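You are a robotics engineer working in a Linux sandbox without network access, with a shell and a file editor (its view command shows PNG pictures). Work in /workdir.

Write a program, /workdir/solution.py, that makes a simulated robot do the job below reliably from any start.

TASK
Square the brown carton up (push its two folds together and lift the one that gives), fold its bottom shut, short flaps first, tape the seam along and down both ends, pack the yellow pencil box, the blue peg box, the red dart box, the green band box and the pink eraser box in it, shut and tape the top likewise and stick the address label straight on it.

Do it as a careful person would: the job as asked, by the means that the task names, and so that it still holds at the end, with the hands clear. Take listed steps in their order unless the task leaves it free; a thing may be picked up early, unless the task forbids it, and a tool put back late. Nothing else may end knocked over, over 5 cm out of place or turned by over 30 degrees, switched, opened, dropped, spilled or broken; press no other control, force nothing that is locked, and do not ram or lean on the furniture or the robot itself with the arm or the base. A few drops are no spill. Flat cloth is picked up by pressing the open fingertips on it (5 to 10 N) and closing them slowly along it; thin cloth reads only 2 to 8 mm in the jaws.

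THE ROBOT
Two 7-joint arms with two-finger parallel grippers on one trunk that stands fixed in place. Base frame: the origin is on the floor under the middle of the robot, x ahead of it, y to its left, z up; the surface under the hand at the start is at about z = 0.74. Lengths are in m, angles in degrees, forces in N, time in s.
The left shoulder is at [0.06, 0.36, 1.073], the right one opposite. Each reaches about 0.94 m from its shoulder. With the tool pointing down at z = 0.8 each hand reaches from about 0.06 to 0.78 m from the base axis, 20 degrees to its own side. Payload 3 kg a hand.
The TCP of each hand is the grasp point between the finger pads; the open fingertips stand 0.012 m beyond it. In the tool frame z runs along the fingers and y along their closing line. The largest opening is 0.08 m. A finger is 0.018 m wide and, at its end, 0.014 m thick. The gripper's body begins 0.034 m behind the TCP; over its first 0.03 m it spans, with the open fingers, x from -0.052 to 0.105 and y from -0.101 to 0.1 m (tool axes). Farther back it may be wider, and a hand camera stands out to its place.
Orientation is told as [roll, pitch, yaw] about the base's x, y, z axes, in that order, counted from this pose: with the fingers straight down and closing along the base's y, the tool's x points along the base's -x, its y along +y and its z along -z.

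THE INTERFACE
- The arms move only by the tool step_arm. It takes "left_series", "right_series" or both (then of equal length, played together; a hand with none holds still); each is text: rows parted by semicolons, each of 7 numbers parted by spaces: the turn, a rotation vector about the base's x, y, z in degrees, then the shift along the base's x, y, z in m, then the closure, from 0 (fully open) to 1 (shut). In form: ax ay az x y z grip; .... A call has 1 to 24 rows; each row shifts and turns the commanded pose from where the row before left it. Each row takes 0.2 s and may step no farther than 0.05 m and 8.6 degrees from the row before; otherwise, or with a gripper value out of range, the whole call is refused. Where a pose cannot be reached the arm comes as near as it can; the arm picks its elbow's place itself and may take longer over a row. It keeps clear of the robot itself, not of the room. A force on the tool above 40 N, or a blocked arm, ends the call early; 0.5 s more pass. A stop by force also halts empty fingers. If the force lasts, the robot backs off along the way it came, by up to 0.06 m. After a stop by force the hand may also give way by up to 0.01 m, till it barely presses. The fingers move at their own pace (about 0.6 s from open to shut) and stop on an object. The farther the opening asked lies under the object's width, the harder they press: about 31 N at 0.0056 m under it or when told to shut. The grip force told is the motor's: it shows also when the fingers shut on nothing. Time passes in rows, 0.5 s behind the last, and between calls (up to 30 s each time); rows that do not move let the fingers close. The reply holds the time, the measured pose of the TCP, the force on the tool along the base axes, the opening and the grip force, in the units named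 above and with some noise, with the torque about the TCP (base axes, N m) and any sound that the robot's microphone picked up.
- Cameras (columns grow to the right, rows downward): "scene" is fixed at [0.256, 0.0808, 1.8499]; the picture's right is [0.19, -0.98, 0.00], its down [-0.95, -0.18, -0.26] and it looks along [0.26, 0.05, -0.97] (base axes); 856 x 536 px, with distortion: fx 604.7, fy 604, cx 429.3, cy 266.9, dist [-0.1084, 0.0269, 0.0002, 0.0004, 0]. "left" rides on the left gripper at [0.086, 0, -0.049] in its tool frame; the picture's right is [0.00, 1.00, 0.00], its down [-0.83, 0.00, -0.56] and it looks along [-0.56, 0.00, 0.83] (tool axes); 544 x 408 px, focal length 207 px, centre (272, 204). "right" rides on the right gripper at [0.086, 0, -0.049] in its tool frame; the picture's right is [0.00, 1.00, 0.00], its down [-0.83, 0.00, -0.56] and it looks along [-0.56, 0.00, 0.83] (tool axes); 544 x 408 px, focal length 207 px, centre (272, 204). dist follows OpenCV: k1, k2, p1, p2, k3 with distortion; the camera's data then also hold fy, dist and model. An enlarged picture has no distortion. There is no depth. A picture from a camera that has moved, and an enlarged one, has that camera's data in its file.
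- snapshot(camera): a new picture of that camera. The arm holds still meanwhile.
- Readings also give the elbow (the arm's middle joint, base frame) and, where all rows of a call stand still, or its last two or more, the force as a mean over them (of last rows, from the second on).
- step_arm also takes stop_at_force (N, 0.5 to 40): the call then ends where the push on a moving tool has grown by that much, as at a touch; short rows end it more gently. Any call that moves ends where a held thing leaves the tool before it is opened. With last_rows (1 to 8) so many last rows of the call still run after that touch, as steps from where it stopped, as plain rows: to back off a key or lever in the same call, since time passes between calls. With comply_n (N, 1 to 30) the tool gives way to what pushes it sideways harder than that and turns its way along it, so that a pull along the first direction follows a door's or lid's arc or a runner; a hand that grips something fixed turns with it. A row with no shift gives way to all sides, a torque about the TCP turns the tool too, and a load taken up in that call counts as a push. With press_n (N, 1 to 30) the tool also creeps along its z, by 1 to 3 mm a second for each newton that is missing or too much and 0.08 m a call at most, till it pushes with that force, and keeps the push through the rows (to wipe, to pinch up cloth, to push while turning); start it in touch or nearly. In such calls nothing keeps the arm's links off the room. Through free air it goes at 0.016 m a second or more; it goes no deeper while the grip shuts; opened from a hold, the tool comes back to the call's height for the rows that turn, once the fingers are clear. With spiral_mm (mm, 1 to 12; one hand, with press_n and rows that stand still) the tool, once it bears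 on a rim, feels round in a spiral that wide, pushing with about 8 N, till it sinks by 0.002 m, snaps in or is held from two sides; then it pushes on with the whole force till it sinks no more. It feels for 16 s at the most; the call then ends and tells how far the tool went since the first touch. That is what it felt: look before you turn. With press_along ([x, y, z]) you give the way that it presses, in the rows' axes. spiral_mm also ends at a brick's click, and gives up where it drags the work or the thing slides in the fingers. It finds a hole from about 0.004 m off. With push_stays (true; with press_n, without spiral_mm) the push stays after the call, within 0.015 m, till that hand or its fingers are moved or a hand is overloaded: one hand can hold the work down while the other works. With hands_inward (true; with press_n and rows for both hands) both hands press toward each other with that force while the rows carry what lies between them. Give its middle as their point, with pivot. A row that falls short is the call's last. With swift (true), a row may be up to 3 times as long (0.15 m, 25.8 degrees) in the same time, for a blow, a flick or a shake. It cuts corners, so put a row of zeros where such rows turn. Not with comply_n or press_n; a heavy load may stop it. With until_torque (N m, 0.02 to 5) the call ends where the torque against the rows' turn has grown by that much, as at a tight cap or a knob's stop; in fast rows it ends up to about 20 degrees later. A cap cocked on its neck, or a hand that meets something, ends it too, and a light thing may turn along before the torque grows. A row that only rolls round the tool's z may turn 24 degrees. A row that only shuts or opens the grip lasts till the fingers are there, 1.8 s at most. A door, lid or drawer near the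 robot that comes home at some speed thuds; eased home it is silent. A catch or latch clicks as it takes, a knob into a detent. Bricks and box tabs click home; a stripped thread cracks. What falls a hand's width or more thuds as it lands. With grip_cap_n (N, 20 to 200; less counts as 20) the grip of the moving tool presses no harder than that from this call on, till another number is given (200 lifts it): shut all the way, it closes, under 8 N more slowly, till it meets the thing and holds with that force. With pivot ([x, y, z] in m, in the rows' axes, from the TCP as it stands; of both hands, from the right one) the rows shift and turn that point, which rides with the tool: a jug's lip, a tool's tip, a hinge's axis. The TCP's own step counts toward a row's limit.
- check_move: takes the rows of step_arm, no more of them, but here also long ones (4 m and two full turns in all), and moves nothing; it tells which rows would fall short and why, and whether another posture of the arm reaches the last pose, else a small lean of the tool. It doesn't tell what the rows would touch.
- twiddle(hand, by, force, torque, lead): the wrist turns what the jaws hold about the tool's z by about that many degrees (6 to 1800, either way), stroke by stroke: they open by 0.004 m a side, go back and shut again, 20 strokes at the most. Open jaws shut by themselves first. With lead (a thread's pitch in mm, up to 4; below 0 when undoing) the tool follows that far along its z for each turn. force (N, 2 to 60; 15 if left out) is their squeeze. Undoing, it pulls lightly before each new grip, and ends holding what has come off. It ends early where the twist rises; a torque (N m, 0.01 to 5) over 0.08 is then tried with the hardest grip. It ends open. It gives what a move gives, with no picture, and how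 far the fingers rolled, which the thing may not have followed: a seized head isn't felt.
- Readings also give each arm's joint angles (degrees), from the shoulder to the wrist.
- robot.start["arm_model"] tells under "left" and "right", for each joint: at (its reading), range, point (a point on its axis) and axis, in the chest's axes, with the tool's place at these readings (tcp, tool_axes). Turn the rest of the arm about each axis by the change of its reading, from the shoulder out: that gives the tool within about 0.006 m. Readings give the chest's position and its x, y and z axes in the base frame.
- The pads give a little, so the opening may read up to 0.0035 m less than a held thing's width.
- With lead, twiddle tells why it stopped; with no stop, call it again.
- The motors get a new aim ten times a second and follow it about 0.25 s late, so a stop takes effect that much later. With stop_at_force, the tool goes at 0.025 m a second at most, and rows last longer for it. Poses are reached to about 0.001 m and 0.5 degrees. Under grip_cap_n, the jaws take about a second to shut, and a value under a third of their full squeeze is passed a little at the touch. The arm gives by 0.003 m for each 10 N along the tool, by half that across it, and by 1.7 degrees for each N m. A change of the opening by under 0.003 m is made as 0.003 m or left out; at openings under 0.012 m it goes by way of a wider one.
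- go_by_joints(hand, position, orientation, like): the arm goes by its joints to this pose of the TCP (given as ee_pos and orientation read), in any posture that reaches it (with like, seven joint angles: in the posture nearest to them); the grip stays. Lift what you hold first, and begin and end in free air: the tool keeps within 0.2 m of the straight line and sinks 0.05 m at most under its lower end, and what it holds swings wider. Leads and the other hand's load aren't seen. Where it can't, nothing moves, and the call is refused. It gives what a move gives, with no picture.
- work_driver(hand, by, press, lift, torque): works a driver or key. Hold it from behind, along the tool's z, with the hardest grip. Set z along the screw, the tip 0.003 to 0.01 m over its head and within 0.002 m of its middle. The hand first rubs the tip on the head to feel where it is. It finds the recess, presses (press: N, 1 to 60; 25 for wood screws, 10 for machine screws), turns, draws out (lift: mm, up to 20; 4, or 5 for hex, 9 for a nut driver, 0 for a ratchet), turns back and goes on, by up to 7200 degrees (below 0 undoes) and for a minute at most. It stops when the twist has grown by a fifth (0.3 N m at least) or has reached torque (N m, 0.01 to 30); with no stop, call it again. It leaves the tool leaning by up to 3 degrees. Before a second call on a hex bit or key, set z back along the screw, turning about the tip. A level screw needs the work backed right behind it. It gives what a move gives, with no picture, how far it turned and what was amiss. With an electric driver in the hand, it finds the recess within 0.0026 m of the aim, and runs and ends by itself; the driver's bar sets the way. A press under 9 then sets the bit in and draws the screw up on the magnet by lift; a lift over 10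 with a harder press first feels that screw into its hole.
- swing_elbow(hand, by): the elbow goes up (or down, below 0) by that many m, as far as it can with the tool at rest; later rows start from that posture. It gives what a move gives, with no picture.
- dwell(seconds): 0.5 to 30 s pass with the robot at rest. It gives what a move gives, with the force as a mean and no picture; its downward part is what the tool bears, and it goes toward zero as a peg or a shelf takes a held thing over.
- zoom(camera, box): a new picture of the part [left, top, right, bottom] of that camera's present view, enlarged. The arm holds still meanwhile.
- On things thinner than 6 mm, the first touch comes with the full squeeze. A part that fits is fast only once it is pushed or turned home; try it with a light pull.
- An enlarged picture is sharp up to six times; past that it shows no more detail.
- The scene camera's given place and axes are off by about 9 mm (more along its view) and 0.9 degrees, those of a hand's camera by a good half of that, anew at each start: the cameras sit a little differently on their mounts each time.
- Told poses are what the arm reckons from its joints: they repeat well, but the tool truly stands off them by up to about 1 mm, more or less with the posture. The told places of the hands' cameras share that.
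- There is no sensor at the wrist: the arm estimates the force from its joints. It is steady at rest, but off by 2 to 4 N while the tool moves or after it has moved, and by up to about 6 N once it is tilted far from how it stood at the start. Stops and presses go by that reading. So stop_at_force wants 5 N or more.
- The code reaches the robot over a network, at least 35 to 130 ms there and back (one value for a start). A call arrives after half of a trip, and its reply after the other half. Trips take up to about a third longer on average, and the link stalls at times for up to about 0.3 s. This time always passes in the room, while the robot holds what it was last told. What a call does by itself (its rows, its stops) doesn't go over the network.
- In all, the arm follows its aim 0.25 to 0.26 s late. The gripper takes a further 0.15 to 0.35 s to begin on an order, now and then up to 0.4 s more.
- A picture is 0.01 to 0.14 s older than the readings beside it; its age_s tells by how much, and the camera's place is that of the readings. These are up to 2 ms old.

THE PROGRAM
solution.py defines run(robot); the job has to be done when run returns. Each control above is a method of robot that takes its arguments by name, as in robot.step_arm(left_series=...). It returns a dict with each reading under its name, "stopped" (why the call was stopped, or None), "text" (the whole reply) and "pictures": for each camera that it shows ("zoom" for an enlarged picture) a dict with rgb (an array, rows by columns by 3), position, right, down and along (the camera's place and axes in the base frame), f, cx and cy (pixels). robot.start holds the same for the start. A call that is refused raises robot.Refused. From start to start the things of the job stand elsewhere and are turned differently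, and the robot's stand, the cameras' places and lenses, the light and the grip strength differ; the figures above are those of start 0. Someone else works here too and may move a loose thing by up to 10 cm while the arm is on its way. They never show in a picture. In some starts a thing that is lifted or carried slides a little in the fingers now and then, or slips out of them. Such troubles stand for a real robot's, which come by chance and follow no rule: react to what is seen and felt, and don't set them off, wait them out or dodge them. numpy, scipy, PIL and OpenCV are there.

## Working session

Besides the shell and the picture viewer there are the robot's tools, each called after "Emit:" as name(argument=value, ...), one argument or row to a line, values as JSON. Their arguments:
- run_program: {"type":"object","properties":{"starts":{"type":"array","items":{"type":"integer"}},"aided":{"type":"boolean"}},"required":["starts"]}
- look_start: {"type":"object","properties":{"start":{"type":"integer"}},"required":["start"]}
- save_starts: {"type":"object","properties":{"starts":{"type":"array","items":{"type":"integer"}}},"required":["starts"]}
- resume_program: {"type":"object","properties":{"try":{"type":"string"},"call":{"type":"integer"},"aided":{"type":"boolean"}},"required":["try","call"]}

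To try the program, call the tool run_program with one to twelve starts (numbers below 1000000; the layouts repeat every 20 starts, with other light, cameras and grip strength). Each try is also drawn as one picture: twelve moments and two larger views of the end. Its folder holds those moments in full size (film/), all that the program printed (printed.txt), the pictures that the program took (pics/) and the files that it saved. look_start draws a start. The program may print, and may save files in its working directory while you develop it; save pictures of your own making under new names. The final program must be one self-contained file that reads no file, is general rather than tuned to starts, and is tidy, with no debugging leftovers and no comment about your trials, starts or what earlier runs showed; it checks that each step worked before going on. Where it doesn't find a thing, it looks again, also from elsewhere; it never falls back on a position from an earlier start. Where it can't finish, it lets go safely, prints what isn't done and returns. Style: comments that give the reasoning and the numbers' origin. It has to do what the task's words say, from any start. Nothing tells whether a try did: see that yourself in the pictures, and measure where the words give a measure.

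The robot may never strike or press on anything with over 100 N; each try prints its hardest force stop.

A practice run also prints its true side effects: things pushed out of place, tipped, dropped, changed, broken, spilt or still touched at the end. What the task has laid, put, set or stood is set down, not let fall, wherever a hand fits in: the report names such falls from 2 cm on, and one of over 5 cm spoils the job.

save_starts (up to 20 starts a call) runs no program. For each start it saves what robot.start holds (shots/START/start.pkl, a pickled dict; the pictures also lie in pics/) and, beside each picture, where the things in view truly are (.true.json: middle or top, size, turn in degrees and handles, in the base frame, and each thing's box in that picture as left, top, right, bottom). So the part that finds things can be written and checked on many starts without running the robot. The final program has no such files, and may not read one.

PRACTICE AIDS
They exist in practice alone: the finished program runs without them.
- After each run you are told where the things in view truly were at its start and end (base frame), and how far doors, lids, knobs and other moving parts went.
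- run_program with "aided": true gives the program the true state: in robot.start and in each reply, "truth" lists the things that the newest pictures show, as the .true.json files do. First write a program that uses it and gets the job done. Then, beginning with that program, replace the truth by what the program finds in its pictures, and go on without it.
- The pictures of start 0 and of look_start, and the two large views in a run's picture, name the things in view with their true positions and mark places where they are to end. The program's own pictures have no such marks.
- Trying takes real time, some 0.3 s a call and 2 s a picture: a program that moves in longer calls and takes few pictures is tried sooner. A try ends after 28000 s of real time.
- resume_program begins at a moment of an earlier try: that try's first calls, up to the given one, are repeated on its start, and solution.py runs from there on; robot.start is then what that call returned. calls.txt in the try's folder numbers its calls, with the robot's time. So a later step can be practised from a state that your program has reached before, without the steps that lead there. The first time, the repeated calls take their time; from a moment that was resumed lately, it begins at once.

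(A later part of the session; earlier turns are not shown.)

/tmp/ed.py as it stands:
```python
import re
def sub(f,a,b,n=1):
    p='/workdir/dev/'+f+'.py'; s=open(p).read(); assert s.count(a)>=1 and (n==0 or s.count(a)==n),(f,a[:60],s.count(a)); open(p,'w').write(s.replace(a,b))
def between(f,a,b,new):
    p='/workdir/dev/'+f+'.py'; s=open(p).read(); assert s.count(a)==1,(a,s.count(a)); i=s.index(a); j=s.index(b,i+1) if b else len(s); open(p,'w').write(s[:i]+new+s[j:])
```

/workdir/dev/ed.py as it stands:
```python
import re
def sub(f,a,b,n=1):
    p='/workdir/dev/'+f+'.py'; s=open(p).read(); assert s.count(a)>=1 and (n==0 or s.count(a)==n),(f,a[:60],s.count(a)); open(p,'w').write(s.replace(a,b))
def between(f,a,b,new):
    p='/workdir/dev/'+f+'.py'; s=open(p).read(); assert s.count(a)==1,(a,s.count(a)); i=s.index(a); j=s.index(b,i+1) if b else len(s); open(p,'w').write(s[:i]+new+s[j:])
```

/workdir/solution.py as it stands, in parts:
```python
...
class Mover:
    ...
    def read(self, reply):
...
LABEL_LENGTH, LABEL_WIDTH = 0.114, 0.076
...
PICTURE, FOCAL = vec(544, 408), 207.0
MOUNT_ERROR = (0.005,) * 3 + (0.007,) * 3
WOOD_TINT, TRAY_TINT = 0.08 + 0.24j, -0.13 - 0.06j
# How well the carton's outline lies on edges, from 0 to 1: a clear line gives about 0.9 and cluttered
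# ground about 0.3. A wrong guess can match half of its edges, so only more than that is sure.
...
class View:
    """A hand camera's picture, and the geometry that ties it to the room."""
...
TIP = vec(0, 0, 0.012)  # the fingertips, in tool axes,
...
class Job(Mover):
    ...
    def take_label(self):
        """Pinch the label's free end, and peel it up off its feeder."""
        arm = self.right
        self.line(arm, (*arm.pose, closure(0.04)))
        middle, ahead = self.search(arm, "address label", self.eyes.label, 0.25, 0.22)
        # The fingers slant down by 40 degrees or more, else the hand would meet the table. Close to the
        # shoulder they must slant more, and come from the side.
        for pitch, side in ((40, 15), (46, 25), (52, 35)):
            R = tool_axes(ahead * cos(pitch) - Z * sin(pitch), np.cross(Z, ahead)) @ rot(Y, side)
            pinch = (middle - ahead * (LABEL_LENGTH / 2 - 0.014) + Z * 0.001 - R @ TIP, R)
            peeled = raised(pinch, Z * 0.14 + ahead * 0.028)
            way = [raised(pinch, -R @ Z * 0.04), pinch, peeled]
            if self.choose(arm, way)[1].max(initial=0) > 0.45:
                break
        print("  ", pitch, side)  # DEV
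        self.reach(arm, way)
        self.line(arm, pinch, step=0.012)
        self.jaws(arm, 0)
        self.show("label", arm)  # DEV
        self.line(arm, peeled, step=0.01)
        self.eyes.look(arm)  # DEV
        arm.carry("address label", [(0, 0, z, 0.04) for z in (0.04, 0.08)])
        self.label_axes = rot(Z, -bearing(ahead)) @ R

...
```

```bash
cd /workdir; cat dev/stub.py | head -100; cat dev/fin.sh; cat dev/dryall.sh
```

```text
# ---- truth-based eyes (development only)
import pickle
WALLS=[([0.42, 0.548], 0.69), ([0.511, 0.321], 0.548), ([0.821, 0.501], 0.698), ([0.618, 0.349], 0.645), ([0.47, 0.457], 0.65), ([0.495, 0.38], 0.545), ([0.559, 0.437], 0.555), ([0.485, 0.352], 0.605), ([0.41, 0.441], 0.547), ([0.563, 0.292], 0.55), ([0.606, 0.3], 0.592), ([0.645, 0.355], 0.548), ([0.53, 0.258], 0.54), ([0.638, 0.315], 0.548), ([0.45, 0.35], 0.55), ([0.495, 0.463], 0.592), ([0.582, 0.435], 0.586), ([0.476, 0.444], 0.54), ([0.343, 0.403], 0.52), ([0.64, 0.357], 0.64)]
class Tap:
    """keeps the last picture reply"""
    def __init__(s,robot): s.robot=robot
    def snapshot(s,**k): s.last=s.robot.snapshot(**k); return s.last
    def zoom(s,**k): s.last=s.robot.zoom(**k); return s.last
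RealEyes=Eyes
def true_flat(T):
    P=[];A=[]
    for k,o in (('brown carton',.07),('back wall',-.07),('left wall',.1),('right wall',-.1)):
        if k in T: P.append((np.array(T[k]['centre'][:2]),o))
    for k,t in T.items():
        if k.endswith('wall'): a=np.array(t['axis'][:2]); A.append(a*np.sign(a[0]))
        if k.endswith('flap'): a=np.array(t['axis'][:2]); a=a*np.sign(a[1]); A.append(vec(a[1],-a[0]))
    if not A or not P: return None
    a=unit(np.mean(A,0)); e=vec(-a[1],a[0]); c=np.mean([p-e*o for p,o in P],0)
    return Carton(*c,np.degrees(np.arctan2(a[1],a[0])),88,FLAT)
def true_gun(T):
    if 'red tape gun' not in T: return None
    t=T['red tape gun']; u=heading(t['yaw']); w=np.cross(Z,u); p=np.array(t['centre'])+u*(.138+GUN_GRIP[0])+w*(-.052+GUN_GRIP[1]); p[2]=GUN_MIDDLE; return p,u
def true_box(T,name): t=T.get(name); return t and (np.array(t['centre']),heading(t['yaw']),t['size'])
def true_label(T): t=T.get('address label'); return t and (np.array(t['centre']),heading(wrap(t['yaw']+90,180)))
def true_tray(T): t=T['grey stock tray']; return np.array(t['centre'])+grid((-.5,.5),(-.5,.5),(0,))*vec(*t['size'])@rot(Z,t['yaw']).T
def true_bounds(K):
    l=K.get('carton leaflet',dict(centre=[.75],yaw=-90)); foot=l['centre'][0]-.0965-abs(.2*sin(l['yaw']+90))*.5
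    return min(WALLS,key=lambda a:np.linalg.norm(np.array(a[0])-K['yellow pencil box']['centre'][:2]))[1],foot
def told(name,o,t):
    print('   ',name,'None' if o is None else f3(o[0],3)+f' {bearing(o[1]):.0f}','' if t is None else 'true '+f3(t[0],3) if o is None else 'err '+f3((o[0]-t[0])*1e3)+f' {wrap(bearing(o[1])-bearing(t[1]),180):.1f}')
def told_carton(o,T,guess):
    try: t=true_flat(T) if o.skew>80 else true_carton(T,o or guess)
    except Exception as e: t=None
    if o is None: print('   carton None',guess.stance,'' if t is None else f'true ({t.x:.3f},{t.y:.3f}) {t.yaw:.1f} {t.skew:.1f} '+f3(t.flaps[0],0)); return t
    print(f'   {o.stance} ({o.x:.3f},{o.y:.3f}) d({(o.x-guess.x)*1e3:.0f},{(o.y-guess.y)*1e3:.0f}) yaw {o.yaw:.1f} skew {o.skew:.1f}',f3(o.flaps[0],0),f'q{getattr(o,"quality",0):.2f}',
          '' if t is None else f'err ({(o.x-t.x)*1e3:.1f},{(o.y-t.y)*1e3:.1f}) {o.yaw-t.yaw:.1f} {o.skew-t.skew:.1f} '+(f3(o.flaps[0]-t.flaps[0],0) if np.abs(o.flaps[0]-t.flaps[0]).max()>4.5 else '')); return t
class TrueEyes(RealEyes):
    """the real finders; saves views and logs their errors against the truth"""
    def __init__(s,robot):
        super().__init__(Tap(robot)); s.n=0; s.quiet=False; s.known={t['name'].replace('brown carton ',''):t for t in robot.start.get('truth',[])}
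    def look(s,arm,point=None,size=None):
        v=super().look(arm,point,size); r=s.robot.last; pic=r['pictures'].get('zoom') or r['pictures'][arm.name]; v.T={t['name'].replace('brown carton ',''):t for t in r.get('truth',[])}; s.known.update(v.T)
        s.n+=1; v.rec=dict(pic=pic,arm=arm.name,pose=arm.measured,truth=v.T,step=getattr(s.job,'now',''),joints={a.name:a.joints for a in s.job.arms},widths={a.name:a.width for a in s.job.arms},poses={a.name:a.measured for a in s.job.arms},cams={k:dict(vars(c)) for k,c in s.cameras.items()},carton=s.job.carton and vars(s.job.carton),caller=sys._getframe(2).f_code.co_name); v.n=s.n; s.save(v); return v
    def save(s,v,**k): v.rec.update(k); pickle.dump(v.rec,open(f'view{v.n:03d}.pkl','wb'))
    def handle(s,v): o=super().handle(v); s.save(v,kind='handle',answer=o); return o
    def calibrate(s,views):
        o=super().calibrate(views); told_carton(o,views[0].T,o); print('   mounts',*[f3(c.mount*1e3) for c in s.cameras.values()])
        for v in views: s.save(v,cams={k:dict(vars(c)) for k,c in s.cameras.items()})
        return o
    def bounds(s,views):
        o=super().bounds(views); K=s.known
        try: t=true_bounds(K); print(f'   wall {o[0]:.3f} ({t[0]:.3f}) leaflet {o[1]:.3f} ({t[1]:.3f}) tray {o[2][:,1].min():.3f} ({true_tray(K)[:,1].min():.3f})')
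        except (KeyError,ValueError): print('   bounds',o[:2])
        return o
    def gun(s,v): o=super().gun(v); s.save(v,kind='gun',answer=o); told(f'gun{v.n}'+(f' tilt {np.degrees(np.arccos(o[2][2])):.0f}' if o and o[2][2]<1 else ''),o,true_gun(v.T)); return o
    def gapes(s,v,c): o=super().gapes(v,c); print(f'   dark {s.dark:.2f}'); return o
    def box(s,v,name): o=super().box(v,name); s.save(v,kind=name,answer=o); told(name.split()[0]+str(v.n),o,true_box(v.T,name)); return o
    def label(s,v,*a): o=super().label(v,*a); s.save(v,kind='label',answer=o); told(f'label{v.n}',o,true_label(v.T)); return o
    def carton(s,v,gs):
        o,q=super().carton(v,gs); o.quality=q; t=told_carton(o,v.T,gs[0]); s.save(v,kind='carton',guess=vars(gs[0]),answer=t and vars(t),found=vars(o)); return o,q
def true_carton(T,guess):
    obs=[]
    for k,t in T.items():
        lng=k=='brown carton' or k.startswith(('front','back'))
        if k=='brown carton' or k.endswith(' wall'): obs.append((lng,0,np.array(t['centre']),t))
        elif k.endswith(' flap'): obs.append((lng,1,np.array(t['pivot']),t))
    if len(obs)<2: return None
    def pts(c,lng,flap):
        o=[]
        for side in((2,3) if lng else (0,1)):
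            m,w,inn,_,cr=c.wall(side); m=m-inn*CARD/2
            o+=[(m+c.u*cr,0,side),(m-c.u*cr,1,side)] if flap else [(m,0,side)]
        return o
    def near(c,o): return min(pts(c,o[0],o[1]),key=lambda q:np.linalg.norm(q[0]-o[2]))
    def mk(x): return guess.but(x=x[0],y=x[1],yaw=x[2],skew=x[3])
    x0=vec(guess.x,guess.y,guess.yaw,guess.skew)
    def f(x):
        c=mk(x); r=[near(c,o)[0]-o[2] for o in obs]
        for o in obs:
            if o[1]: a=np.array(o[3]['axis']); w=c.s if o[0] else c.m; r.append((a*np.sign(a@w)-w)*.05)
        return np.r_[np.ravel(r),(x-x0)*vec(.001,.001,1e-5,1e-5)]
    x=min((least_squares(f,x0+d,x_scale=vec(.01,.01,5,5)) for d in grid((0,-.06,.06),(0,-.06,.06),(0,))@np.eye(3,4)),key=lambda r:r.cost) if np.abs(f(x0)).max()>.02 else least_squares(f,x0,x_scale=vec(.01,.01,5,5))
    c=mk(x.x); fl=c.flaps.copy()
    for o in obs:
        if o[1]: q=near(c,o); fl[q[1],q[2]]=o[3]['now']
    c=c.but(flaps=fl); c.res=float(np.sqrt(np.mean([np.sum((near(c,o)[0]-o[2])**2) for o in obs])))
    if c.res>.008: print('   carton does not fit',c.res,{k:(t.get('centre'),t.get('now')) for k,t in T.items() if 'wall' in k or k=='brown carton'}); return None
    return c
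#!/bin/bash
# final build
cd /workdir; cat dev/head.py dev/core.py dev/motion.py dev/things.py dev/vision.py dev/job.py dev/run.py | grep -v '# DEV$' > solution.py; python3 -m py_compile solution.py; python3 -m pyflakes solution.py 2>/dev/null; wc -l solution.py
cd /workdir; (python3 dev/dryjob.py 0 1 2 3 4 5 6 7 8 9 > /tmp/a.txt 2>&1 & python3 dev/dryjob.py 10 11 12 13 14 15 16 17 18 19 > /tmp/b.txt 2>&1; wait); cat /tmp/a.txt /tmp/b.txt | awk '/^##/{s=$2} /LAYOUT/{printf "%s:%s/%s ",$2,$4,$6} /ABORT|Error/{print "\n"s": "$0} /!plan.*\(.*-[0-9]\.[0-9][0-9][,)].*->/{print "\n"s": "substr($0,1,110)} /!audit/&&s!=12{print "\n"s": "substr($0,1,120)}' | cut -c1-250 | grep . | head -20
```

```bash
cd /workdir; python3 - <<'E'
exec(open('/workdir/dev/ed.py').read())
sub('job','''            pinch = (middle - ahead * (LABEL_LENGTH / 2 - 0.014) + Z * 0.001 - R @ TIP, R)
''','''            # Only 0.023 m of the label stand out, so the upper fingertip's low corner just bears on the feeder.
            pinch = (middle - ahead * (LABEL_LENGTH / 2 - 0.014) + Z * (0.001 + 0.009 * abs(R[2, 0])) - R @ TIP, R)
''')
sub('vision','''MOUNT_ERROR = (0.005,) * 3 + (0.007,) * 3
WOOD_TINT, TRAY_TINT = 0.08 + 0.24j, -0.13 - 0.06j
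''','''MOUNT_ERROR = (0.005,) * 3 + (0.007,) * 3  # m and radians: a good half of the scene camera's told error
WOOD_TINT, TRAY_TINT = 0.08 + 0.24j, -0.13 - 0.06j  # the table and the grey tray in white light; see View.tint
''')
E
bash dev/fin.sh; grep -n "DEV\|self.show\|f3(" solution.py | head; awk 'length>135' solution.py | wc -l
```

```text
1840 solution.py
2
```

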